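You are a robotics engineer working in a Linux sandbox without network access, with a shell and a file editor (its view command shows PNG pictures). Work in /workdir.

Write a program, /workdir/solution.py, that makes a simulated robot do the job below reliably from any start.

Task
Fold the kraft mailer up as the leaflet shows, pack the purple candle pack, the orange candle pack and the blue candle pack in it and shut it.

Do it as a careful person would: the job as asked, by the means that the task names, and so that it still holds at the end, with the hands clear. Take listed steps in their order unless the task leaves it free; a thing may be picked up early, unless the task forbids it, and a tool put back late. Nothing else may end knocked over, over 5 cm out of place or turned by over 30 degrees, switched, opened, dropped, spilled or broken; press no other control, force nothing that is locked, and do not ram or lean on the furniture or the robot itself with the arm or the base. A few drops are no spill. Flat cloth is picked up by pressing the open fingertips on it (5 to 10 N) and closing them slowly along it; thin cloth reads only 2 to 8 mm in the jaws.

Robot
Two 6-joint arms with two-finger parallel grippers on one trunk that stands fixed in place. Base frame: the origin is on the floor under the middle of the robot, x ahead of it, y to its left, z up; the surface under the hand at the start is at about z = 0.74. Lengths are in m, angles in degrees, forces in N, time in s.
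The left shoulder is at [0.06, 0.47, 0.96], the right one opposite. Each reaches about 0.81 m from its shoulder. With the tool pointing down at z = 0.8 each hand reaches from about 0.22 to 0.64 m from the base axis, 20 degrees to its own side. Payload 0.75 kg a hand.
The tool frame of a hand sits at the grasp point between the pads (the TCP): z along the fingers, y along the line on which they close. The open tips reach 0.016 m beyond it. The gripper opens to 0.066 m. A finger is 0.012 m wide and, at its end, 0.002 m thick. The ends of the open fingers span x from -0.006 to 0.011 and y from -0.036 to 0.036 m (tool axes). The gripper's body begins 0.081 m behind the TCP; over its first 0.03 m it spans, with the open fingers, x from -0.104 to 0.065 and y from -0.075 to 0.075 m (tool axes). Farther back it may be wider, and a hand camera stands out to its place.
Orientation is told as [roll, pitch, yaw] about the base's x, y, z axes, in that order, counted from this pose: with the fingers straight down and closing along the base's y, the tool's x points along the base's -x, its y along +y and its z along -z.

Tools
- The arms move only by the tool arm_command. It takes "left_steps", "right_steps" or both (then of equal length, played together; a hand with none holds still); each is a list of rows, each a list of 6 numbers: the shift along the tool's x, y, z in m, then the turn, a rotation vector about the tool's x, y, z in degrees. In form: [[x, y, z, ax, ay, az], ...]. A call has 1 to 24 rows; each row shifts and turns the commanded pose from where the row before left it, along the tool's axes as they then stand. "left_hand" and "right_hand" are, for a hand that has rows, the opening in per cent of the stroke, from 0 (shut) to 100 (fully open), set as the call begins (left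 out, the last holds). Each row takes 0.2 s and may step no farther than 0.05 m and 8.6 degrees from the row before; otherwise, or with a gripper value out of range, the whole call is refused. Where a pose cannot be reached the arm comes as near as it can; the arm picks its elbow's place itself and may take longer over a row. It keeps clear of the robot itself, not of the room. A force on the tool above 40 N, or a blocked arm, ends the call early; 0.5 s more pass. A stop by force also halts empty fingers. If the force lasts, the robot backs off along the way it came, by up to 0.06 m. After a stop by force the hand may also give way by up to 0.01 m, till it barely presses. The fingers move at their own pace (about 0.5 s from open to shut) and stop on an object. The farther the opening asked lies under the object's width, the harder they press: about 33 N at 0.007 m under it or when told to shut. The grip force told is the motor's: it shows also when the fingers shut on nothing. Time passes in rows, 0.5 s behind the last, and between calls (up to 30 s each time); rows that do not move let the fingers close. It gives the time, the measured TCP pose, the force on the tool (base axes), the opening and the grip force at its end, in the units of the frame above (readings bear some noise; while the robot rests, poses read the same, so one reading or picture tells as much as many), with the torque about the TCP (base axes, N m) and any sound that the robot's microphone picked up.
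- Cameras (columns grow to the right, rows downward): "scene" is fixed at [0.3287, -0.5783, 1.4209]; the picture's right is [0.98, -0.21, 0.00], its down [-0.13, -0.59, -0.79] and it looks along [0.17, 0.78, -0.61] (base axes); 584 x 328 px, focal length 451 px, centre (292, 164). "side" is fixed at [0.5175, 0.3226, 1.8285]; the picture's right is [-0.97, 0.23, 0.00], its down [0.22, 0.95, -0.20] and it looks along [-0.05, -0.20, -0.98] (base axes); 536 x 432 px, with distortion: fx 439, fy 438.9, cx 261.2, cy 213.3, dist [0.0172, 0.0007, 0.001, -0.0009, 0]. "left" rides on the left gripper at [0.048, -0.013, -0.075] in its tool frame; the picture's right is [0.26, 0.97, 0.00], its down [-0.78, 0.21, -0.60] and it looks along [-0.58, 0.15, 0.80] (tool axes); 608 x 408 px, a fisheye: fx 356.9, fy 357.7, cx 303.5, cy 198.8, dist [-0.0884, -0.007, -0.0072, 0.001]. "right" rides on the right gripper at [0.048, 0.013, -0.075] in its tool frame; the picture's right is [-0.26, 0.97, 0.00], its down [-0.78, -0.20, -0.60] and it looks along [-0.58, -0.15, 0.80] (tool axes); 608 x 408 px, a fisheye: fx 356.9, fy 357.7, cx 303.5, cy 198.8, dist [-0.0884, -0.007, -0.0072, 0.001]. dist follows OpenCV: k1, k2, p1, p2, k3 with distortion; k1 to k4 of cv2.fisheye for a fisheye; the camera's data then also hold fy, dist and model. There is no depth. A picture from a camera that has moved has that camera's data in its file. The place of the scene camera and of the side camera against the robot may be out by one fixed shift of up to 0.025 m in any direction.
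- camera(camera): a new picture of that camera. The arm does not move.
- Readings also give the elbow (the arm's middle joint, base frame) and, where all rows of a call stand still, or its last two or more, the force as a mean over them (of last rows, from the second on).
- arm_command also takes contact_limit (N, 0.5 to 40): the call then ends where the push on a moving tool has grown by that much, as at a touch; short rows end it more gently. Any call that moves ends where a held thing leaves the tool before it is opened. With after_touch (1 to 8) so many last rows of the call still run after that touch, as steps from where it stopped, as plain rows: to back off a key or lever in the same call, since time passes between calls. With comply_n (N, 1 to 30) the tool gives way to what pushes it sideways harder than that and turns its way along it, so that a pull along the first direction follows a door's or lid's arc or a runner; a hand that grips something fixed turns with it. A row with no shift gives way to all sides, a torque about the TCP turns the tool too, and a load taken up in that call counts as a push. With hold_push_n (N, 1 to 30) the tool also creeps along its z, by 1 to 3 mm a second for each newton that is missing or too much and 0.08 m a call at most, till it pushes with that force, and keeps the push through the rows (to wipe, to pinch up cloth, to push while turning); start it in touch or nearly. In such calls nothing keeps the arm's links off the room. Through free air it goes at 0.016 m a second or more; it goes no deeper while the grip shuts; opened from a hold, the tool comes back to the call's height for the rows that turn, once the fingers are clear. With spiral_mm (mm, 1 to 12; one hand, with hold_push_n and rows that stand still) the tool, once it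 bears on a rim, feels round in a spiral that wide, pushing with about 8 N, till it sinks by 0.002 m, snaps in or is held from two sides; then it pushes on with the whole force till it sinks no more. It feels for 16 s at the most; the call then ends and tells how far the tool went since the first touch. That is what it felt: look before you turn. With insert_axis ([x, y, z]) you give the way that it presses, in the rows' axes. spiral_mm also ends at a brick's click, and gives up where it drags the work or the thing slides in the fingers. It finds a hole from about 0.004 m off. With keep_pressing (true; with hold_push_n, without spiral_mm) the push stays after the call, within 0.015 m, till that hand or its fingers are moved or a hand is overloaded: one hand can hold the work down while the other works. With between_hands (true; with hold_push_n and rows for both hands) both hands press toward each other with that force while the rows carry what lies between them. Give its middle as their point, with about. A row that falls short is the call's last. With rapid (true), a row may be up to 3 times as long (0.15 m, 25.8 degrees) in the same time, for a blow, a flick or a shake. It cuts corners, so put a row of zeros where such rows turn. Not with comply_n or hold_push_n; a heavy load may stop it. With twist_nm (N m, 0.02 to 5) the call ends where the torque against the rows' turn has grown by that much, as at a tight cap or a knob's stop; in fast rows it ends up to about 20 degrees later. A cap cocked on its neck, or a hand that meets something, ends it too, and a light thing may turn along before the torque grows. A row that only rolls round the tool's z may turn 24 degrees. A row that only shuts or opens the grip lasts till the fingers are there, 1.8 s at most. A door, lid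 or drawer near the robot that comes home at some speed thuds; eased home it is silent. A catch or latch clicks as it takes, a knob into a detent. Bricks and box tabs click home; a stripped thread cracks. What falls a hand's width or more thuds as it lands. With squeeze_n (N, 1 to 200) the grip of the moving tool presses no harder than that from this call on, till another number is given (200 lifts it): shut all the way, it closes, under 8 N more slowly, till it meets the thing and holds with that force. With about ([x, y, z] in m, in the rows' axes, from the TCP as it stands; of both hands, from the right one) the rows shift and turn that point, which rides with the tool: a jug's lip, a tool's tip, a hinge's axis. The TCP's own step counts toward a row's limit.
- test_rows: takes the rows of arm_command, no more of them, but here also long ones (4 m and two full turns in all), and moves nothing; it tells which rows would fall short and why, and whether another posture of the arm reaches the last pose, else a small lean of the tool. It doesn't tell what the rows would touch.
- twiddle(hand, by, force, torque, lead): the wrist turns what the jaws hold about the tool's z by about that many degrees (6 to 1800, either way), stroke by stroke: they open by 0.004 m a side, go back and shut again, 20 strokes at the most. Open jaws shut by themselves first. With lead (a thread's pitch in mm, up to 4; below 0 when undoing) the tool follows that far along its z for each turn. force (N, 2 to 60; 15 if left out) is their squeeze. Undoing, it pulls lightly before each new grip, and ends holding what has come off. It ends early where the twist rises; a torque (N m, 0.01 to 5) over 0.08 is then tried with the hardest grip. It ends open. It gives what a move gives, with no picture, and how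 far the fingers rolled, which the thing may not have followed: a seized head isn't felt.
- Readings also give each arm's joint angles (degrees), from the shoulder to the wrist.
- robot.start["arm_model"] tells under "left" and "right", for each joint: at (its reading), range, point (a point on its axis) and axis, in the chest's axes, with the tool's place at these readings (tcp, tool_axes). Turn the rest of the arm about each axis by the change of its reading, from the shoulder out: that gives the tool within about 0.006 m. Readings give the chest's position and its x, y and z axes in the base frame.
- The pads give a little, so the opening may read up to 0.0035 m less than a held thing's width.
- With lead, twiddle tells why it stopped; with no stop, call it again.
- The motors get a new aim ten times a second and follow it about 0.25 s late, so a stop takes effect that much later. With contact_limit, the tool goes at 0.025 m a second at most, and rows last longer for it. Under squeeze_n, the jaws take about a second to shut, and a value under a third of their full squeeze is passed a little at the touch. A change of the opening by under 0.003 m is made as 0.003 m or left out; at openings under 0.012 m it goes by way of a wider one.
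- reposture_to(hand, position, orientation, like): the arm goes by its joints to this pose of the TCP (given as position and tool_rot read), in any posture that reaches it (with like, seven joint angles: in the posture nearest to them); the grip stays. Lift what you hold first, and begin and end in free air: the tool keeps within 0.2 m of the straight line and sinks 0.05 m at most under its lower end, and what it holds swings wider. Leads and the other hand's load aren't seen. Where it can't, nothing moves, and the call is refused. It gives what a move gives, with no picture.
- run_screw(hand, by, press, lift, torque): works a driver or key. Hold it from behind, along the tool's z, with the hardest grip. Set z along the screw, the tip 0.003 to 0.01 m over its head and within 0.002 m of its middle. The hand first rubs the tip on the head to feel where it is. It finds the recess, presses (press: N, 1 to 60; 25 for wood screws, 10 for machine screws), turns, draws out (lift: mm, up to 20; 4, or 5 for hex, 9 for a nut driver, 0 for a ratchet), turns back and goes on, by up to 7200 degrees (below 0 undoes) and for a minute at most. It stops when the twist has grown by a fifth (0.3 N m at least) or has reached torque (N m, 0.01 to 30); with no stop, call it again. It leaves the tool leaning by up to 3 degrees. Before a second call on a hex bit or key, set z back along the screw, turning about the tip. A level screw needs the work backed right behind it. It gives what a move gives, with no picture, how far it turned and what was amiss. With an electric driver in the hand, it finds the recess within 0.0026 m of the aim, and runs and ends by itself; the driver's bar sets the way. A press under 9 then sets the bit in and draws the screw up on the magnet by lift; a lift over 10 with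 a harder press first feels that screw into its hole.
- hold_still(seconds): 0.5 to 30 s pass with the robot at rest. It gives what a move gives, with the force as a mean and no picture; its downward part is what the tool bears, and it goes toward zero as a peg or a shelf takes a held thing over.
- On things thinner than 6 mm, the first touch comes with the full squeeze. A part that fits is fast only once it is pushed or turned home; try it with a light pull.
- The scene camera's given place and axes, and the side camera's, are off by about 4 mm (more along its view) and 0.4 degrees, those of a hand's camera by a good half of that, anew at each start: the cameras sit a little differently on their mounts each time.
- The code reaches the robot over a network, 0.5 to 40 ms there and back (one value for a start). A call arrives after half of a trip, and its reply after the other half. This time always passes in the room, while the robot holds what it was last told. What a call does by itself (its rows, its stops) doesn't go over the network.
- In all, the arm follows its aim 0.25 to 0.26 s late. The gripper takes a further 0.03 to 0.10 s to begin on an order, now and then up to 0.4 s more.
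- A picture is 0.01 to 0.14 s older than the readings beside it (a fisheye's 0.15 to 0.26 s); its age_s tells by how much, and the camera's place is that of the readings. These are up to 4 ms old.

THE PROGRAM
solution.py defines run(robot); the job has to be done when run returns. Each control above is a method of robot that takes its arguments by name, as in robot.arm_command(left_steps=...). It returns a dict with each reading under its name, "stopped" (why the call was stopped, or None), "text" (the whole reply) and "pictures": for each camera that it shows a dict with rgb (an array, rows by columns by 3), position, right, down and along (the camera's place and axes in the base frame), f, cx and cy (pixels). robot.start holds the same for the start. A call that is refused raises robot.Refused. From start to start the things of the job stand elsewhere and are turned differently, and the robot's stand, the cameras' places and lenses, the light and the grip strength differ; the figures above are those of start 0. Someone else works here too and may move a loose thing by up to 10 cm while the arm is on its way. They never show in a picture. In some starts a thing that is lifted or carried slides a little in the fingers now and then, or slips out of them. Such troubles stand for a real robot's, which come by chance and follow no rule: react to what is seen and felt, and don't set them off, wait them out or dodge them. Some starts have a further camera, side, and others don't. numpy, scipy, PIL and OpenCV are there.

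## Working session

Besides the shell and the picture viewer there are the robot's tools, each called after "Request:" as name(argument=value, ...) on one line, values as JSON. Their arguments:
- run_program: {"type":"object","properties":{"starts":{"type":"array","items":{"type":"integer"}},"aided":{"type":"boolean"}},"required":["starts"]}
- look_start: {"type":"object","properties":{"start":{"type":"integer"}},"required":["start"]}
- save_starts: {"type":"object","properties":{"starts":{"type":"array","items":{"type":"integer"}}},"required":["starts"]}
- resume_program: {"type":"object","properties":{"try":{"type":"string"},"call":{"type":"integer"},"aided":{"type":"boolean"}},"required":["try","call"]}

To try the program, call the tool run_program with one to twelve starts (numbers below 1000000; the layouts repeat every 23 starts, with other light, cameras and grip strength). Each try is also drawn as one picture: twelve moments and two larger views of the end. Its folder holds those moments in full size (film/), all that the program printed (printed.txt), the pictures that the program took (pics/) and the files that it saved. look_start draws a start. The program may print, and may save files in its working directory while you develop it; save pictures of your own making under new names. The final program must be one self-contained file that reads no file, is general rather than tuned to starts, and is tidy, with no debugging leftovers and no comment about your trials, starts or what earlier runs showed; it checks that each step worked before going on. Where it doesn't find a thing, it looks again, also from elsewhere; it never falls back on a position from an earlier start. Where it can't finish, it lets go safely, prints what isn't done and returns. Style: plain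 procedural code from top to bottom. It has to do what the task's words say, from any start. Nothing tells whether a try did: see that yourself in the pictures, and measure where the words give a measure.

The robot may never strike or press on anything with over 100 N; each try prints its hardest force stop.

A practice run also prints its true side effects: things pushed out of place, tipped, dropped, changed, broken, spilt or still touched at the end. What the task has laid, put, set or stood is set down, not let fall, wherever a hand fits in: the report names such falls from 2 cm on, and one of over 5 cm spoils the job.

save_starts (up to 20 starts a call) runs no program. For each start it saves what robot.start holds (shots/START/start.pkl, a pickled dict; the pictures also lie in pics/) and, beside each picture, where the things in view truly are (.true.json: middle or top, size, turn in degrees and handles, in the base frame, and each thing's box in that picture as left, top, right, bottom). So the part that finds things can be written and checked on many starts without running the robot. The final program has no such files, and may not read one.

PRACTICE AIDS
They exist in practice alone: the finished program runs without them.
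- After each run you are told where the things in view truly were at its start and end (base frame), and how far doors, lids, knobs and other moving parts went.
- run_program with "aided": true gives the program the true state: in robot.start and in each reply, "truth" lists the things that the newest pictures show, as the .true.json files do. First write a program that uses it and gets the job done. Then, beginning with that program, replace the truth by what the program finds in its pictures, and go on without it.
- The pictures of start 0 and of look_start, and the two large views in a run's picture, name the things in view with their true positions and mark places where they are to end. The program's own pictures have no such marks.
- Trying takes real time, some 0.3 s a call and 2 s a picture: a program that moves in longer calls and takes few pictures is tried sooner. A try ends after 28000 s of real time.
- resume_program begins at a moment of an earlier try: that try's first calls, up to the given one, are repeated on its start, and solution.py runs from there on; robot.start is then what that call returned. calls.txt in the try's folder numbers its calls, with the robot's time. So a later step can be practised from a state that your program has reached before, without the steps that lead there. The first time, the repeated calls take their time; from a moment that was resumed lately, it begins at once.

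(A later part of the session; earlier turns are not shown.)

View /workdir/m1.png

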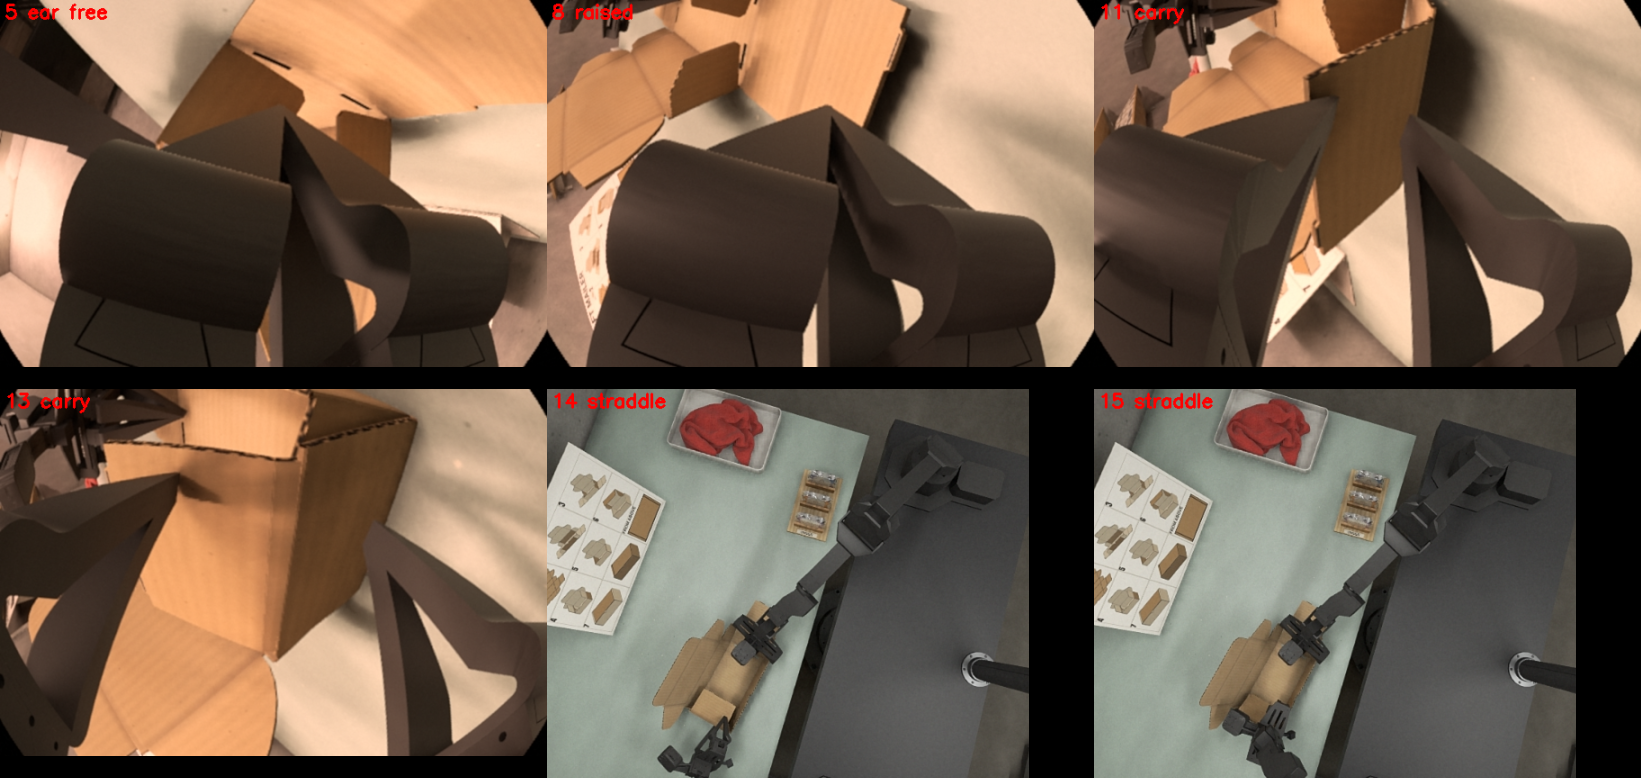

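```bash
cd /workdir && ls && cat src/a_geom.py
```

```text
dev
geo.py
m1.png
m2.png
m3.png
pics
runs
shots
solution.py
src
start0
"""Folds a kraft mailer, packs three candle packs in it and shuts it.

Lengths are in mm and angles in degrees unless a name says otherwise.  A pose is a 4 x 4 matrix.
A hand's pose is that of the point between its fingertips, with the tool's axes.
"""
from types import SimpleNamespace

import cv2
import numpy as np
from scipy import ndimage
from scipy.optimize import least_squares
from scipy.spatial import cKDTree
from scipy.spatial.transform import Rotation

TABLE = 740.0
HANDS = ("left", "right")
X, Y, Z = np.eye(3)


class Trouble(Exception):
    """A step cannot be done, or did not work."""


# ---------------------------------------------------------------- geometry

def sin(angle):
    return np.sin(np.radians(angle))


def cos(angle):
    return np.cos(np.radians(angle))


def unit(vector):
    vector = np.asarray(vector, float)
    return vector / np.linalg.norm(vector, axis=-1, keepdims=True)


def wrap(angle):
    return (angle + 180) % 360 - 180


def frame(place=(0, 0, 0), axes=np.eye(3)):
    pose = np.eye(4)
    pose[:3, :3] = axes
    pose[:3, 3] = place
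    return pose


def shift(x=0, y=0, z=0):
    return frame((x, y, z))


def spin(axis, angle):
    """Matrix of a turn about a unit axis."""
    k = np.array([[0, -axis[2], axis[1]], [axis[2], 0, -axis[0]], [-axis[1], axis[0], 0]])
    return np.eye(3) + sin(angle) * k + (1 - cos(angle)) * k @ k


def turn(axis, angle, through=(0, 0, 0)):
    axes = spin(axis, angle)
    return frame(through - axes @ through, axes)


def invert(pose):
    return frame(-pose[:3, :3].T @ pose[:3, 3], pose[:3, :3].T)


def apply(pose, points):
    return np.asarray(points, float) @ pose[:3, :3].T + pose[:3, 3]


def on_table(x, y, yaw):
    return frame((x, y, TABLE), spin(Z, yaw))


def yaw_of(pose):
    return np.degrees(np.arctan2(pose[1, 0], pose[0, 0]))


def rotation_between(a, b):
    return Rotation.from_matrix(a[:3, :3].T @ b[:3, :3]).as_rotvec(degrees=True)


def blend(a, b, share):
    axes = a[:3, :3] @ Rotation.from_rotvec(share * rotation_between(a, b), degrees=True).as_matrix()
    return frame(a[:3, 3] + share * (b[:3, 3] - a[:3, 3]), axes)


def steps_between(a, b, length, angle):
    return max(np.linalg.norm(b[:3, 3] - a[:3, 3]) / length, np.linalg.norm(rotation_between(a, b)) / angle)


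def aim(tip, along, across):
    """A hand's pose: fingertips at tip, pointing along, closing as nearly as can be across."""
    along = unit(along)
    across = unit(across - along * np.dot(across, along))
    return frame(tip, np.column_stack([np.cross(across, along), across, along]))


def leaning(tilt, toward):
    """The direction of fingers whose hand leans by tilt toward the given azimuth."""
    return np.array([-sin(tilt) * cos(toward), -sin(tilt) * sin(toward), -cos(tilt)])


# ---------------------------------------------------------------- the arms

SHOULDER = {"left": np.array([60.0, 470, 960]), "right": np.array([60.0, -470, 960])}
JOINT_SIGN = {"left": np.array([-1, 1, 1, -1, 1, -1]), "right": np.ones(6)}
JOINT_RANGE = np.array([[-175, 175], [-104, 70], [18, 178], [-175, 175], [-105, 126], [-175, 175]])
UPPER_ARM = np.array([59.5, 0, 300])
FOREARM = 300.0
TIP = np.array([2.0, 0, 18])  # from the tool's grasp point
HAND_LENGTH = np.array([0, 0, 200.0]) + TIP
DOWN = np.diag([-1.0, 1, -1])
OPEN = 66.0


def arm_links(hand, q):
    """The hand's pose, and a point on and the direction of each joint's axis."""
    r1 = spin(Z, q[0])
    r2 = r1 @ spin(Y, q[1])
    r3 = r2 @ spin(Y, q[2])
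    r4 = r3 @ spin(Z, q[3])
    r5 = r4 @ spin(Y, q[4])
    r6 = r5 @ spin(Z, q[5])
    elbow = SHOULDER[hand] + r2 @ UPPER_ARM
    wrist = elbow + FOREARM * r3[:, 2]
    points = np.array([SHOULDER[hand], SHOULDER[hand], elbow, wrist, wrist, wrist])
    axes = np.array([r1[:, 2], r2[:, 1], r3[:, 1], r4[:, 2], r5[:, 1], r6[:, 2]])
    return frame(wrist + r6 @ HAND_LENGTH, r6), points, axes


def forward(hand, q):
    return arm_links(hand, q)[0]


def postures(hand, pose):
    """The two sets of joint angles, one for each way to bend the wrist, that give a pose."""
    wrist = apply(pose, -HAND_LENGTH) - SHOULDER[hand]
    upper = np.linalg.norm(UPPER_ARM)
    kink = np.arctan2(UPPER_ARM[0], UPPER_ARM[2])
    c = (wrist @ wrist - upper ** 2 - FOREARM ** 2) / (2 * upper * FOREARM)
    if abs(c) > 1:
        return []
    bend = np.arccos(c)
    pitch = np.arctan2(np.hypot(*wrist[:2]), wrist[2]) - np.arctan2(FOREARM * np.sin(bend), upper + FOREARM * c)
    arm = np.degrees([np.arctan2(wrist[1], wrist[0]), pitch - kink, bend + kink])
    w = (spin(Z, arm[0]) @ spin(Y, arm[1] + arm[2])).T @ pose[:3, :3]
    return [np.r_[arm, np.degrees([np.arctan2(s * w[1, 2], s * w[0, 2]), s * np.arccos(np.clip(w[2, 2], -1, 1)),
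                                   np.arctan2(s * w[2, 1], -s * w[2, 0])])] for s in (1, -1)]


def nearest_posture(hand, pose, near):
    found = [near + wrap(q - near) for q in postures(hand, pose)]
    return min(found, key=lambda q: np.abs(q - near).sum()) if found else None


def joint_room(q):
    """How far a posture is from the joints' stops and from a straight wrist."""
    return min((q - JOINT_RANGE[:, 0]).min(), (JOINT_RANGE[:, 1] - q).min(), 2 * (abs(q[4]) - 5))


def hand_blocks():
    """The hand as boxes (lowest corner, highest corner), and the finger that each moves with."""
    blocks = [((-24, -76, -120), (18, 76, -90), 0), ((-37, -45, -153), (23, 45, -118), 0),
              ((-108, -23, -158), (-57, 23, -106), 0), ((-62, -25, -158), (-22, 25, -122), 0),
              ((15, -28, -118), (64, 28, -88), 0), ((-27, -35, -243), (23, 35, -153), 0)]
    for finger in (1, -1):
        for back in range(10, 100, 10):
            flare = min(68, back - 3)
            near, far = sorted([finger * 0.09 * (back - 10), finger * (2 + 0.37 * flare)])
            blocks.append(((-5 - 0.42 * flare, near, -back), (5 + 0.28 * flare, far, 10 - back), finger))
    return [np.array(column, float) for column in zip(*blocks)]


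BLOCK_LOW, BLOCK_HIGH, BLOCK_FINGER = hand_blocks()
CORNERS = np.array([[i, j, k] for i in (0, 1) for j in (0, 1) for k in (0, 1)])


def blocks_at(gap, skip):
    """The hand's boxes at an opening, without the last skip mm of the fingers."""
    keep = BLOCK_HIGH[:, 2] <= -skip
    offset = np.outer(BLOCK_FINGER * gap / 2, Y)
    return (BLOCK_LOW + offset)[keep], (BLOCK_HIGH + offset)[keep]


def hand_clearance(pose, gap, points, skip=0):
    """The least distance from the hand to some points; below 0 where they are inside it."""
    low, high = blocks_at(gap, skip)
    local = apply(invert(pose), points)[:, None]
    outside = np.maximum(low - local, local - high)
    return (np.linalg.norm(np.maximum(outside, 0), axis=2) + np.minimum(outside.max(2), 0)).min()


def hand_corners(pose, gap, skip=0):
    low, high = blocks_at(gap, skip)
    return apply(pose, (low[:, None] + CORNERS * (high - low)[:, None]).reshape(-1, 3))


def arm_points(hand, q, gap):
    """Points on the hand and the forearm."""
    pose, joints, axes = arm_links(hand, q)
    ring = [side * 33 * axes[4] + up * 24 * np.cross(axes[3], axes[4]) for side in (-1, 1) for up in (-1, 1)]
    forearm = [joints[3] - back * axes[3] + offset for back in range(0, 300, 25) for offset in ring]
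    return np.vstack([hand_corners(pose, gap), forearm])


# ---------------------------------------------------------------- the mailer
# Its frame has the origin on the table under the middle of the base, x to the right and y toward the lid.
# A panel's own frame is that of the flat blank with z = 0 in the middle of the card.

CARD = 3.0
WALL_HINGE, LID_HINGE, TUCK_HINGE = 54.0, 118.7, 225.0
EAR_HINGE, WING_HINGE = 99.8, 92.0
OUTER_HINGE, TOP_HINGE, INNER_HINGE, INNER_EDGE = 103.3, 168.3, 175.3, 239.3
SIDES = {"left": -1, "right": 1}
ENDS = {"front": -1, "back": 1}


def mirrored(half):
    return half + [(-x, y) for x, y in reversed(half)]


def mailer_panels():
    """Each panel's parent, a point on its hinge, the way that it points from there, and its outline."""
    panels = {
        "base": (None, None, None, mirrored([(OUTER_HINGE, -54), (OUTER_HINGE, 54)])),
        "front": ("base", -WALL_HINGE * Y, -Y, mirrored([(3, -108.5), (9, -113), (12, -119), (99, -119), (99, -54)])),
        "back": ("base", WALL_HINGE * Y, Y, mirrored([(99, 54), (99, LID_HINGE)])),
        "lid": ("back", LID_HINGE * Y, Y, mirrored([(WING_HINGE, LID_HINGE), (WING_HINGE, TUCK_HINGE)])),
        "tuck": ("lid", TUCK_HINGE * Y, Y, mirrored([(88, TUCK_HINGE), (88, 266), (84.5, 277), (77, 283), (70, 284.5)])),
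    }
    ear = [(EAR_HINGE, 57.3), (145.5, 57.3), (149, 61), (149, 101.5), (127, 115.7), (EAR_HINGE, 117.7)]
    wing = [(92, 121), (110, 126.5), (125, 138), (137, 151), (149, 168), (149, 199.5), (92, 220.5)]
    for side, s in SIDES.items():
        for end, e in ENDS.items():
            panels[f"{side} {end} ear"] = (end, s * EAR_HINGE * X, s * X, [(s * x, e * y) for x, y in ear])
        panels[f"{side} wing"] = ("lid", s * WING_HINGE * X, s * X, [(s * x, y) for x, y in wing])
        for name, parent, near, far, wide, narrow in (
                ("outer", "base", OUTER_HINGE, TOP_HINGE, 55.3, 55.3),
                ("top", f"{side} outer", TOP_HINGE, INNER_HINGE, 53, 52),
                ("inner", f"{side} top", INNER_HINGE, INNER_EDGE, 51.6, 48)):
            outline = [(s * near, -wide), (s * far, -narrow), (s * far, narrow), (s * near, wide)]
            panels[f"{side} {name}"] = (parent, s * near * X, s * X, outline)
    return panels


PANELS = mailer_panels()


def panel_frame(name, folds):
    """A panel's pose in the mailer's frame, given the angle of each fold that is not flat."""
    parent, hinge, outward, _ = PANELS[name]
    if parent is None:
        return shift(z=CARD / 2)
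    return panel_frame(parent, folds) @ turn(np.cross(outward, Z), folds.get(name, 0), hinge)


def panel_samples(name, spacing=6.0):
    outline = np.array(PANELS[name][3], np.float32)
    xs, ys = (np.arange(low + 2, high, spacing) for low, high in zip(outline.min(0), outline.max(0)))
    points = [(x, y) for x in xs for y in ys if cv2.pointPolygonTest(outline, (float(x), float(y)), False) > 0]
    for a, b in zip(outline, np.roll(outline, -1, 0)):
        points += list(np.linspace(a, b, int(np.linalg.norm(b - a) / spacing) + 1, endpoint=False))
    return np.column_stack([points, np.zeros(len(points))])


SAMPLES = {name: panel_samples(name) for name in PANELS}


def mailer_points(folds, without=()):
    return np.vstack([apply(panel_frame(name, folds), SAMPLES[name]) for name in PANELS if name not in without])
```

```bash
cd /workdir && cat src/b_motion.py dev/dbg.py
```

```text
# ---------------------------------------------------------------- moving the arms
# The joints are soft, rub, and are read with an offset.  Each command therefore leads the wanted
# angles by what friction, weight and the wanted push take up.

STIFFNESS = np.array([110, 230, 230, 50, 100, 13.0])  # N m per radian
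HALF_TURN = turn(Z, 180)

job = SimpleNamespace()
arms = {hand: SimpleNamespace() for hand in HANDS}


def begin(robot):
    job.robot, job.reading = robot, robot.start
    job.box, job.folds, job.obstacles = None, {}, []
    for hand, arm in arms.items():
        arm.offset, arm.push, arm.load = np.zeros(6), np.zeros(3), None
        restart(hand)


def restart(hand):
    """Takes the place where the hand is for the place where it was told to be."""
    arm = arms[hand]
    arm.told, arm.goal, arm.lead = pose_read(hand), joints(hand), np.zeros(6)


def pose_read(hand):
    axes = Rotation.from_euler("xyz", job.reading[hand + "_tool_rot"], degrees=True).as_matrix() @ DOWN
    return frame(1000 * np.array(job.reading[hand + "_position"]), axes) @ frame(TIP)


def joints(hand):
    """The true joint angles."""
    read = np.array(job.reading[hand + "_joint angles"])[[0, 1, 3, 4, 5, 6]] * JOINT_SIGN[hand]
    if abs(read[4]) > 10:
        read = nearest_posture(hand, pose_read(hand), read)
    return read + arms[hand].offset


def pose_of(hand):
    return forward(hand, joints(hand))


def goal_of(hand):
    return forward(hand, arms[hand].goal)


def gap_of(hand):
    return 1000 * job.reading[hand + "_finger_gap"]


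def friction_band(hand, q):
    """The leads at which each joint begins to move backward and forward."""
    pose, points, axes = arm_links(hand, q)
    masses = [(0.8, 0.3 * points[1] + 0.7 * points[2], 2), (0.7, (points[2] + points[3]) / 2, 4),
              (0.3, points[3] + 40 * pose[:3, 2], 5), (0.6, points[3] + 110 * pose[:3, 2] - 15 * pose[:3, 0], 6)]
    load = np.zeros(6)
    for mass, place, borne_by in masses:
        load[:borne_by] += -9.81e-3 * mass * (np.cross(place - points, Z) * axes).sum(1)[:borne_by]
    middle = np.array([0, -0.53, 0.40, -0.05, 0.06, 0]) + np.array([0, -0.119, -0.225, -0.66, -0.51, 0.86]) * load
    width = np.array([0.23, -0.06, 0.25, 0.05, 0.03, 0.34]) + np.array([0, 0.097, 0.036, 0.35, 0.21, -1]) * abs(load)
    return middle - np.maximum(width, 0), middle + np.maximum(width, 0)


def command_for(hand, q):
    """The pose to ask for so that the joints come to q."""
    arm = arms[hand]
    arm.lead = np.clip(arm.lead + 4 * (q - arm.goal), *friction_band(hand, q))
    arm.goal = q
    pose, points, axes = arm_links(hand, q)
    torque = np.cross(axes, pose[:3, 3] - points) @ arm.push / 1000
    return forward(hand, q - arm.offset + arm.lead + np.degrees(torque / STIFFNESS))


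def rows_between(a, b, count):
    a, b = a @ frame(-TIP), b @ frame(-TIP)
    turning = list(rotation_between(a, b) / count)
    return [[float(value) for value in list(blend(a, b, i / count)[:3, :3].T @ (b[:3, 3] - a[:3, 3]) / count / 1000) + turning]
            for i in range(count)]


def call(**arguments):
    job.reading = job.robot.arm_command(**arguments)
    if job.reading["stopped"]:
        for hand in HANDS:
            arms[hand].push = np.zeros(3)
            restart(hand)
        raise Trouble("the arm was stopped: " + job.reading["stopped"])


def drive(paths, gaps=None, squeeze=None, pushes=None):
    """Plays lists of joint angles, one list for each hand that moves, with openings and lists of pushes (N)."""
    rows = {hand: [] for hand in paths}
    for i, step in enumerate(zip(*paths.values())):
        for hand in pushes or ():
            arms[hand].push = pushes[hand][i]
        asked = {hand: command_for(hand, q) for hand, q in zip(paths, step)}
        count = int(max(steps_between(arms[hand].told, asked[hand], 46, 8.4) for hand in paths)) + 1
        for hand in paths:
            rows[hand] += rows_between(arms[hand].told, asked[hand], count)
            arms[hand].told = asked[hand]
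    options = {hand + "_hand": float(np.clip(100 * gap / OPEN, 0, 100)) for hand, gap in (gaps or {}).items()}
    if squeeze:
        options["squeeze_n"] = squeeze
    count = len(next(iter(rows.values())))
    for first in range(0, count, 24):
        call(**{hand + "_steps": rows[hand][first:first + 24] for hand in rows}, **options)


def grip(hand, gap, squeeze=200):
    call(**{hand + "_steps": [[0] * 6] * 2, hand + "_hand": float(np.clip(100 * gap / OPEN, 0, 100))}, squeeze_n=squeeze)
    return gap_of(hand)


def trace(hand, q, poses, pace=25.0):
    """Joint angles that lead from q along straight lines through the poses; None where the arm can't."""
    path = []
    for target in poses:
        start, share = forward(hand, q), 0.0
        stride = 1 / max(1, np.ceil(steps_between(start, target, pace, min(8, pace / 3.5))))
        while share < 1 - 1e-6:
            for part in (1, 0.5, 0.25, 0.1):
                ahead = min(1, share + part * stride)
                found = nearest_posture(hand, blend(start, target, ahead), q)
                if found is None:
                    return None
                if np.abs(found - q).max() < 14:
                    break
            q, share = found, ahead
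            path.append(q)
    return path


def move(hand, poses, pace=25.0, gap=None, squeeze=None):
    """Straight moves through one or more poses, by pace mm in each fifth of a second."""
    path = trace(hand, arms[hand].goal, np.reshape(poses, (-1, 4, 4)), pace)
    if path is None or min(joint_room(q) for q in path) < 0:
        raise Trouble(f"the {hand} arm cannot follow a move")
    drive({hand: path}, None if gap is None else {hand: gap}, squeeze)


def shove(hand, poses, pushes):
    """Goes through poses that lie close together, pushing with a force (N) at each."""
    path = [arms[hand].goal]
    for pose in poses:
        path.append(nearest_posture(hand, pose, path[-1]))
        if path[-1] is None or joint_room(path[-1]) < 0:
            raise Trouble(f"the {hand} arm cannot follow a move")
    drive({hand: path[1:]}, pushes={hand: pushes})


def press(hand, force):
    """Presses down with a force (N) from where the hand is."""
    arm = arms[hand]
    wanted = 0.8 * force
    for _ in range(3):
        rows = []
        for push in np.linspace(-arm.push[2], wanted, 2 + int(abs(wanted + arm.push[2]) / 4))[1:]:
            arm.push = -push * Z
            asked = command_for(hand, arm.goal)
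            rows, arm.told = rows + rows_between(arm.told, asked, 1), asked
        call(**{hand + "_steps": rows})
        missing = force - job.reading[hand + "_contact_force"][2]
        if abs(missing) < 0.15 * force:
            return
        wanted = np.clip(wanted + 0.8 * missing, 0.3 * force, 2 * force)


def settle(hand, within=0.8):
    """Takes out what friction has left between the hand and its goal."""
    arm = arms[hand]
    for _ in range(3):
        miss = arm.goal - joints(hand)
        if np.linalg.norm(goal_of(hand)[:3, 3] - pose_of(hand)[:3, 3]) < within:
            return
        low, high = friction_band(hand, arm.goal)
        edge = 0.1 * (high - low)
        moved = np.where(miss > 0, np.maximum(arm.lead + miss, high - edge), np.minimum(arm.lead + miss, low + edge))
        arm.lead = np.where(np.abs(miss) < 0.05, arm.lead, moved)
        asked = forward(hand, arm.goal - arm.offset + arm.lead)
        rows, arm.told = rows_between(arm.told, asked, 2), asked
        call(**{hand + "_steps": rows})


# ---------------------------------------------------------------- finding a way

def other(hand):
    return HANDS[hand == "left"]


def room_around(hand, q, gap, points):
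    """The least distance of the hand and forearm from the table, the robot's stand, the other arm and the points."""
    pose = forward(hand, q)
    own = arm_points(hand, q, gap)
    if arms[hand].load is not None:
        own = np.vstack([own, apply(pose, arms[hand].load)])
    partner = other(hand)
    theirs = arm_points(partner, arms[partner].goal, gap_of(partner))
    near = np.vstack([points.data, theirs])
    near = near[np.linalg.norm(near - apply(pose, (0, 0, -100)), axis=1) < 190]
    return min(own[:, 2].min() - TABLE, np.maximum(own[:, 0] - 195, own[:, 2] - 835).min(),
               points.query(own)[0].min(), cKDTree(theirs).query(own)[0].min() - 15,
               hand_clearance(pose, gap, near) if len(near) else 100)


def surroundings():
    points = [np.array([[2000.0, 0, 0]])] + job.obstacles
    if job.box is not None:
        points.append(apply(job.box, mailer_points(job.folds)))
    return cKDTree(np.vstack(points))


def joint_line(hand, a, b):
    count = max(1, int(np.ceil(np.abs(b - a).max() / 8)), int(np.ceil(steps_between(forward(hand, a), forward(hand, b), 36, 8))))
    return list(np.linspace(a, b, count + 1)[1:])


def way_points(hand, q):
    """Postures from which to leave or reach q: itself, then ever farther up and back."""
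    pose = forward(hand, q)
    home = unit((SHOULDER[hand] - pose[:3, 3]) * (1, 1, 0))
    found = [q]
    for distance in (50, 100, 160, 230):
        for direction in (Z, -pose[:3, 2], unit(Z + home)):
            higher = nearest_posture(hand, frame(distance * direction) @ pose, q)
            if higher is not None and joint_room(higher) > 0 and np.abs(higher - q).max() < 100:
                found.append(higher)
    return found


def find_way(hand, target, gap):
    """Postures by which the arm gets to the target without touching anything."""
    start, points = arms[hand].goal, surroundings()
    ends = [room_around(hand, q, gap, points) for q in (start, target)]

    def free(a, b, wanted):
        line = joint_line(hand, a, b)
        return all(room_around(hand, line[i], gap, points) > wanted for i in np.argsort(np.abs(np.linspace(-1, 1, len(line)))))

    for margin in (25, 12, 5):
        outs = [q for q in way_points(hand, start) if q is start or free(start, q, min(margin, ends[0] - 2))]
        ins = [q for q in way_points(hand, target) if q is target or free(target, q, min(margin, ends[1] - 2))]
        pairs = [(a, b) for a in outs for b in ins]
        pairs.sort(key=lambda pair: np.abs(np.diff([start, *pair, target], axis=0))[:, :3].sum())
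        for a, b in pairs:
            if free(a, b, min([margin] + [room - 2 for room, q, end in zip(ends, (a, b), (start, target)) if q is end])):
                return [q for q in (a, b) if q is not start and q is not target] + [target]
    raise Trouble(f"the {hand} arm finds no free way")


def reposture(hand, q):
    """Goes to a posture by the joints.  After it the pose that the robot was told is known exactly."""
    arm = arms[hand]
    read = q - arm.offset
    tool = forward(hand, read) @ frame(-TIP)
    job.reading = job.robot.reposture_to(
        hand=hand, position=(tool[:3, 3] / 1000).tolist(), like=np.insert(read * JOINT_SIGN[hand], 2, 0).tolist(),
        orientation=Rotation.from_matrix(tool[:3, :3] @ DOWN).as_euler("xyz", degrees=True).tolist())
    arm.told, arm.goal, arm.lead = forward(hand, read), joints(hand), q - joints(hand)


def travel(hand, target, gap):
    """Takes the hand through free air to a posture."""
    arm = arms[hand]
    arm.push = np.zeros(3)
    gaps = None if arm.load is not None else {hand: gap}
    path = []
    for q in find_way(hand, target, max(gap, gap_of(hand))):
        last = path[-1] if path else arm.goal
        if last[4] * q[4] > 0:
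            path += joint_line(hand, last, q)
            continue
        drive({hand: path or [arm.goal]}, gaps)
        path = []
        reposture(hand, q)
    drive({hand: path or [target]}, gaps)


def best_posture(hand, poses, flips=(False, True)):
    """For a row of poses: the room that the joints have, the first posture, and the hand's half turn if any."""
    best = (-np.inf, -np.inf, None, None)
    theirs = cKDTree(arm_points(other(hand), arms[other(hand)].goal, gap_of(other(hand))))
    for flip in flips:
        roll = HALF_TURN if flip else np.eye(4)
        for q in postures(hand, poses[0] @ roll):
            path = trace(hand, q, [pose @ roll for pose in poses], 40)
            if path is None:
                continue
            room = min(joint_room(p) for p in path)
            for p in path[::2]:
                points = arm_points(hand, p, 0)
                room = min(room, np.maximum(points[:, 0] - 195, points[:, 2] - 835).min(), theirs.query(points)[0].min() - 20,
                           hand_clearance(forward(hand, p), 0, theirs.data) - 5,
                           hand_corners(forward(hand, p), 0, 60)[:, 2].min() - TABLE)
            score = min(room, 12) - np.abs(q - arms[hand].goal).max() / 40
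            if room > 0 and score > best[0]:
                best = (score, room, q, roll)
    return best[1:]


def reach(hand, poses, gap, flips=(False, True)):
    """Brings the hand to the first pose, such that it can go on through the others.  Returns its half turn."""
    room, q, roll = best_posture(hand, poses, flips)
    if q is None:
        raise Trouble(f"the {hand} arm cannot reach")
    travel(hand, q, gap)
    return roll
# development aids, appended to the sources
import pickle,time,sys,traceback
np.set_printoptions(precision=1,suppress=True,linewidth=200)
OFF={3:{'left':[-0.5,-0.1,0.1,0.2,-1.4,0.3],'right':[0.6,0.3,-0.2,-2.2,0.9,-1.1]},22:{'left':[-1.3,.8,-.5,4.5,.6,.7],'right':[1.4,.1,-.3,-2.2,-1.7,.3]},12:{'left':[-.2,-.2,.2,-1.3,-2.3,-2],'right':[-1.1,-.1,-.1,3.2,-.1,2.1]}}
D=SimpleNamespace(n=0,log=[],out=None,t0=time.time())
def P(*a):
    if D.out is None: D.out=open('out.txt','w')
    print('#%d t%.0f'%(D.n,job.reading['clock']),*a,file=D.out,flush=True)
class Counted:
    def __init__(s,r): s.r=r;s.start=r.start;s.Refused=r.Refused
    def __getattr__(s,k):
        def f(**kw):
            r=getattr(s.r,k)(**kw);D.n+=1
            if k!='camera':
                e=[l for l in r['text'].split('\n') if l and not l.startswith(('left','right','chest','clock','truth','stops so'))]
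                if e or r['stopped']: P('  !!',k,r['stopped'],e)
            return r
        return f
def short(k): return {'left':'L','right':'R'}.get(k.split()[0],'')+''.join(w[:2] for w in k.split() if w not in SIDES)
def tname(n):
    n=n[13:].replace('outer wall','outer').replace('inner wall','inner').replace('wall top','top').replace(' wall','').replace('lid wing','wing').replace('tuck flap','tuck')
    return n
def snap(cam,tag='',use=True):
    r=job.robot.camera(camera=cam);tr=r.get('truth') or []
    D.log.append(dict(tag=tag,cam=cam,pic=r['pictures'][cam],truth=tr,q={h:joints(h) for h in HANDS},gap={h:gap_of(h) for h in HANDS},off={h:arms[h].offset.copy() for h in HANDS},box=job.box,folds=dict(job.folds)))
    m=[t for t in tr if t['name']=='kraft mailer'];f={tname(t['name']):t['now'] for t in tr if 'now' in t and t['name'].startswith('kraft')}
    if m:
        Ri=spin(Z,-m[0]['yaw']);ax={tname(t['name']):Ri@t['axis'] for t in tr if 'axis' in t and t['name'].startswith('kraft')};lid=None
        for n,a in ax.items():
            s=SIDES.get(n.split()[0],0)
            if 'back ear' in n: f.setdefault('back',np.degrees(np.arctan2(-s*a[2],-s*a[1])))
            if 'front ear' in n: f.setdefault('front',np.degrees(np.arctan2(s*a[2],-s*a[1])))
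            if 'wing' in n: lid=np.degrees(np.arctan2(-s*a[2],-s*a[1]))
        if lid is not None and 'back' in f: f.setdefault('lid',wrap(lid-f['back']))
    P('[%d]'%(len(D.log)-1),tag,cam,m and (m[0]['centre'],m[0]['yaw'],m[0]['tilt']),{short(k):round(v) for k,v in f.items() if abs(v)>.5})
    if use:
        if m: job.box=on_table(1000*m[0]['centre'][0],1000*m[0]['centre'][1],m[0]['yaw'])
        job.folds.update(f)
        if getattr(D,'dry',0) and tag=='142': job.folds.update(back=130,lid=18)
    return r
def say(tag,h,finger=0):
    Mi=invert(job.box);g=gap_of(h);a=apply(Mi@pose_of(h),(0,finger*g/2,0));d=apply(Mi@goal_of(h),(0,finger*g/2,0))
    P(tag,h[0],'at',a,'err',a-d,'F',Mi[:3,:3]@job.reading[h+'_contact_force'],'gap %.1f'%g,'q',joints(h).round().astype(int))
def mark(name):
    st=dict(n=D.n,job={k:v for k,v in vars(job).items() if k not in('robot','reading')},arms={h:vars(arms[h]) for h in HANDS},reading={k:v for k,v in job.reading.items() if k not in('pictures','truth')})
    pickle.dump(st,open('mark_%s.pkl'%name,'wb'));P('MARK',name)
def resume(robot,path):
    st=pickle.load(open('/workdir/runs/'+path,'rb'));job.robot=Counted(robot);job.reading=st['reading'];vars(job).update(st['job']);D.n=st['n']
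    for h in HANDS: vars(arms[h]).update(st['arms'][h])
def fresh(robot,s):
    begin(Counted(robot))
    for h in HANDS: arms[h].offset=np.array(OFF[s][h],float);restart(h)
    tr=robot.start['truth'];m=[t for t in tr if t['name']=='kraft mailer'][0];job.box=on_table(1000*m['centre'][0],1000*m['centre'][1],m['yaw'])
    r=[t for t in tr if t['name']=='order rack']
    if r: job.obstacles=[apply(on_table(1000*r[0]['centre'][0],1000*r[0]['centre'][1],r[0]['yaw']),[(x,y,z) for x in range(-60,61,15) for y in range(-100,101,20) for z in(10,35,60,85)])]
def guarded(f):
    try: f()
    except Exception: P(traceback.format_exc())
    finally: pickle.dump(dict(log=D.log),open('log.pkl','wb'));P('real %.0f'%(time.time()-D.t0))

def parkboth():
    for h,y in(('left',400),('right',-300)): reposture(h,postures(h,aim((340,y,960),-Z,Y))[0])
```

```bash
cd /workdir && cat dev/ops3.py
```

```text
def tip_pose(place, tilt, toward, roll=0, normal=None):
    """Pose in the mailer's frame of shut fingers that lean by tilt toward an azimuth.  At roll 0 they close in the
    plane in which they lean.  With a normal, they touch a face at place."""
    pose = aim(place, leaning(tilt, toward), spin(Z, toward) @ (-cos(tilt), 0, sin(tilt))) @ turn(Z, roll)
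    if normal is not None:
        pose[:3, 3] += normal * (np.abs(normal @ pose[:3, :2]) @ (5, 2))
    return pose

def in_room(poses):
    return [job.box @ pose for pose in poses]

def pin(hand, x, y, tilt, toward, roll, force=25):
    spot = tip_pose((x, y, CARD), tilt, toward, roll, Z)
    poses = in_room([shift(z=12) @ spot @ shift(z=-40), shift(z=12) @ spot, shift(z=-1) @ spot])
    reach(hand, poses, 0, (False,))
    move(hand, poses[1:], 12)
    press(hand, force);say('pin', hand)

def withdraw(hand, distance=60, up=0, pace=25):
    arms[hand].push = np.zeros(3)
    raised = shift(z=up) @ goal_of(hand)
    move(hand, [raised, raised @ shift(z=-distance)], pace)

def unpin(hand, distance=60):
    withdraw(hand, distance, 12)

def park(hand):
    place = {'left': (300, 480, 1000), 'right': (300, -250, 1000)}[hand]
    reach(hand, [aim(place, -Z, Y)], gap_of(hand), (False,))

def rest_of(bend):
    return 0.55 * (bend - 10)

WING, EAR = 'left wing', 'left front ear'
HOLDS = {WING: aim((-132, 172, 0), (sin(78), -cos(78), 0), Z), EAR: aim((-131, -87, 0), (sin(68), cos(68), 0), Z) @ HALF_TURN}

def hold_pose(flap, wall, angle, box=None):
    folds = {'back' if flap == WING else 'front': wall, flap: angle}
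    return (job.box if box is None else box) @ panel_frame(flap, folds) @ HOLDS[flap]

def entry_pose(flap):
    at = hold_pose(flap, job.folds.get('front', 0) if flap == EAR else 0, job.folds[flap] + 3)
    return turn(job.box[:3, 1], (37 if flap == WING else 41) - job.folds[flap], at[:3, 3]) @ at

def take_flap(flap, later):
    at = entry_pose(flap)
    roll = reach('left', [at @ shift(z=-40), at, hold_pose(flap, 0, 50)] + later, 24, (False, True) if flap == WING else (False,))
    move('left', at @ roll, 12)
    P('flap gap', grip('left', 0))
    move('left', hold_pose(flap, 0, 50) @ roll, 20)
    return roll

def edge_pose(inner, outward, gap, angle):
    return job.box @ turn(np.cross(outward, Z), angle, inner) @ aim(inner + outward * gap / 2, -Z, outward)

def lift_flap(hand, edge, outward, dip=-6, force=18, top=56, squeeze=4, inward=6):
    edge = np.array(edge, float)
    def resting(away, angle, z=0):
        outer = edge + away * outward + z * Z
        return job.box @ turn(np.cross(outward, Z), angle, outer) @ aim(outer - outward * OPEN / 2, -Z, outward)
    inner = edge - OPEN * outward + CARD * Z
    roll = reach(hand, [resting(7, dip, 40), resting(7, dip)] + [edge_pose(inner, outward, OPEN, a) for a in (0, 30, top)], OPEN)
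    fb = -1 if roll[1, 1] > 0 else 1
    move(hand, resting(7, dip, 8) @ roll, 15);settle(hand)
    move(hand, resting(7, dip, -1) @ roll, 5)
    toward = lambda a: -job.box[:3, :3] @ (cos(a) * outward + sin(a) * Z)
    shove(hand, [resting(a, dip, -1) @ roll for a in (5, 2, -1, -4, -4)], [3 * toward(0) - 4 * Z] * 4 + [-4 * Z]);say('slid',hand,-fb)
    press(hand, force);say('press %.0f'%arms[hand].push[2],hand,-fb)
    down = arms[hand].push
    poses = [resting(-4, dip, -1)] * 2 + [resting(-4, a, -1) for a in np.linspace(dip, -2, 4)[1:]] + [edge_pose(inner - 4 * outward - Z, outward, OPEN, -1)]
    shove(hand, [pose @ roll for pose in poses], [down + inward * k * toward(0) for k in (.5, 1, 1, 1, 1, 1)]);say('landed',hand,fb)
    gap = grip(hand, 0, squeeze);say('squeeze',hand,fb)
    inner = apply(invert(job.box) @ pose_of(hand) @ roll, (0, -gap / 2, 0)) * (1, 1, 0) + CARD * Z
    def roll_over(angles):
        shove(hand, [edge_pose(inner, outward, gap, a) @ roll for a in angles], [down + inward * toward(a) for a in angles])
    roll_over((0, 1, 2, 4, 6, 9, 12));say('rot12',hand,fb);snap(hand,'rot',False)
    held = gap_of(hand) > gap - 12
    if held:
        roll_over(np.linspace(12, top, 14)[1:])
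        say('rot',hand,fb);snap(hand,'rot',False)
        roll_over(np.linspace(top, 35, 5)[1:])
    arms[hand].push = down
    move(hand, [edge_pose(inner, outward, OPEN, a) @ roll for a in (35 if held else 12, 10)], 20, gap=OPEN, squeeze=200)
    arms[hand].push = np.zeros(3)
    move(hand, [edge_pose(inner + z * Z, outward, OPEN, 10) @ roll for z in (4, 15, 50)], 15)
    snap(hand,'free')

def start_front_wall(station):
    for force, squeeze in ((18, 4), (25, 4), (25, 7)):
        lift_flap('left', (-149, -81, 0), -X, -6, force, 56, squeeze);snap('side')
        if getattr(D,'dry',0): job.folds[EAR]=26
        if job.folds.get(EAR, 0) > 15: break
    else: raise Trouble('ear')
    swing = [hold_pose(EAR, a, 55, station) for a in (0, 25, 52)]
    take_flap(EAR, swing)
    move('left', swing[0], 20);job.box = station
    move('left', [shift(z=1) @ p for p in swing[1:]], 15);snap('left', 'swung', False);say('swung', 'left')
    move('left', hold_pose(EAR, 22, 32), 20);grip('left', 24);withdraw('left', 45);snap('left', 'free');snap('side', 'free')

def finger_pose(place, outward, tilt, gap, toward=None):
    along, up = -sin(tilt) * outward - cos(tilt) * Z, -cos(tilt) * outward + sin(tilt) * Z
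    return job.box @ aim(place + up * gap / 2, along, up)

def raise_edge(hand, hinge, outward, radius, top, tilt, push, gap=16):
    hinge = np.array(hinge, float)
    ray = lambda a: cos(a) * outward + sin(a) * Z
    S = lambda r, a, z=0: finger_pose(hinge + r * ray(a) + z * Z, outward, tilt, gap)
    roll = reach(hand, [S(radius + 7, 0, 30), S(radius + 7, 0), S(radius, top / 2), S(radius, top)], gap)
    fb = -1 if roll[1, 1] > 0 else 1
    move(hand, S(radius + 7, 0, 8) @ roll, 12);settle(hand)
    move(hand, S(radius + 7, 0, -1) @ roll, 5);press(hand, 8);say('down', hand, fb)
    R = job.box[:3, :3];dn = arms[hand].push
    shove(hand, [S(radius + r, 0, -1) @ roll for r in np.linspace(7,-5,7)[1:]], [dn - R @ outward * (push-dn[2]*.6) * k for k in (.4, .6, .8, 1, 1, 1)]);say('in', hand, fb)
    radius=(apply(invert(job.box)@pose_of(hand),(0,fb*gap/2,0))-hinge)@outward
    angles = [b for b in (0, .5, 1, 2, 4, 7, 10, 14, 18, 23, 28, 34, 40, 46, 52, 58, 64, 70) if b <= top]
    shove(hand, [S(radius, b) @ roll for b in angles], [-R @ ray(b) * push+dn*max(0,.6-.6*b) for b in angles])
    say('arc', hand, fb);snap(hand, 'arc', False)
    shove(hand, [S(radius+r, top*k) @ roll for r,k in((0,.8),(0,.6),(2,.5),(8,.4),(14,.4))], [-R @ ray(top*.6) * push*k for k in(.8,.6,.3,0,0)])
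    move(hand, S(radius + 20, top *.4, 40) @ roll)

def wall_face(name, angle, x, r):
    pose = panel_frame(name, {name: angle})
    return apply(pose, (x, ENDS[name] * (WALL_HINGE + r), -CARD / 2)), -pose[:3, 2]

def fold_back_wall(station, bend=168):
    sched = ((15, 50), (30, 45), (50, 35), (70, 20), (95, 8), (112, 0), (128, 0), (142, 0))
    wing_pose = lambda a, b: hold_pose(WING, a, b, station)
    roll = take_flap(WING, [wing_pose(0, 50)] + [wing_pose(a, b) for a, b in sched])
    move('left', wing_pose(0, 50) @ roll, 20);job.box = station
    swing = [wing_pose(a, b) @ roll for a, b in sched]
    pin('right', 80, -20, 44, -15, 270, 18)
    move('left', swing[:6], 20);snap('side', '112', False)
    unpin('right', 110)
    move('left', swing[6:], 20);snap('side', '142');snap('scene','142');say('swung', 'left')
    mark('swung')
    press_back_wall(station, roll, bend)

def press_back_wall(station, roll, bend):
    def wing_pose(a, b, lid=0):
        return job.box @ panel_frame(WING, {'back': a, 'lid': lid, WING: b}) @ HOLDS[WING] @ roll
    move('left', wing_pose(131, 0, 20), 10);snap('side', '142');say('flat','left')
    def presser(angle):
        lid = panel_frame('lid', {'back': angle, 'lid': np.interp(angle, (131, 168), (20, 13))})
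        return job.box @ tip_pose(apply(lid, (78, LID_HINGE + 18, -CARD / 2)), 44, -10, 270, -lid[:3, 2])
    now = 131
    poses = [shift(z=25) @ presser(now) @ shift(z=-40), shift(z=25) @ presser(now), presser(now), presser(bend)]
    reach('right', poses, 0, (False,))
    move('right', poses[1:3], 12)
    shove('right', [presser(now + 1), presser(now + 2), presser(now + 3)], [-3 * Z, -6 * Z, -7 * Z]);say('R2', 'right')
    grip('left', 36);snap('side', 'opened', False);withdraw('left', 40);snap('side', 'handed', False)
    angles = np.linspace(now + 3, bend, 7)
    shove('right', [presser(a) for a in angles], [-7 * Z] * 7);say('R2 down', 'right');snap('side', 'down', False);snap('left', 'down', False)
    shove('right', [presser(a) for a in angles[::-1]], [-f * Z for f in np.linspace(7, 5, 7)]);say('R2 up', 'right');snap('side', 'up')
    move('left', wing_pose(job.folds['back'], job.folds[WING], job.folds['lid']), 12);P('gap', grip('left', 0))
    withdraw('right', 110, 25)
    job.box = station
    move('left', [wing_pose(a, b, c) for a, b, c in ((120, 5, 8), (100, 12, 4), (rest_of(bend), 15, 0))], 20);snap('side', 'back', False)
    grip('left', 30);withdraw('left', 50);snap('side', 'released')
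```

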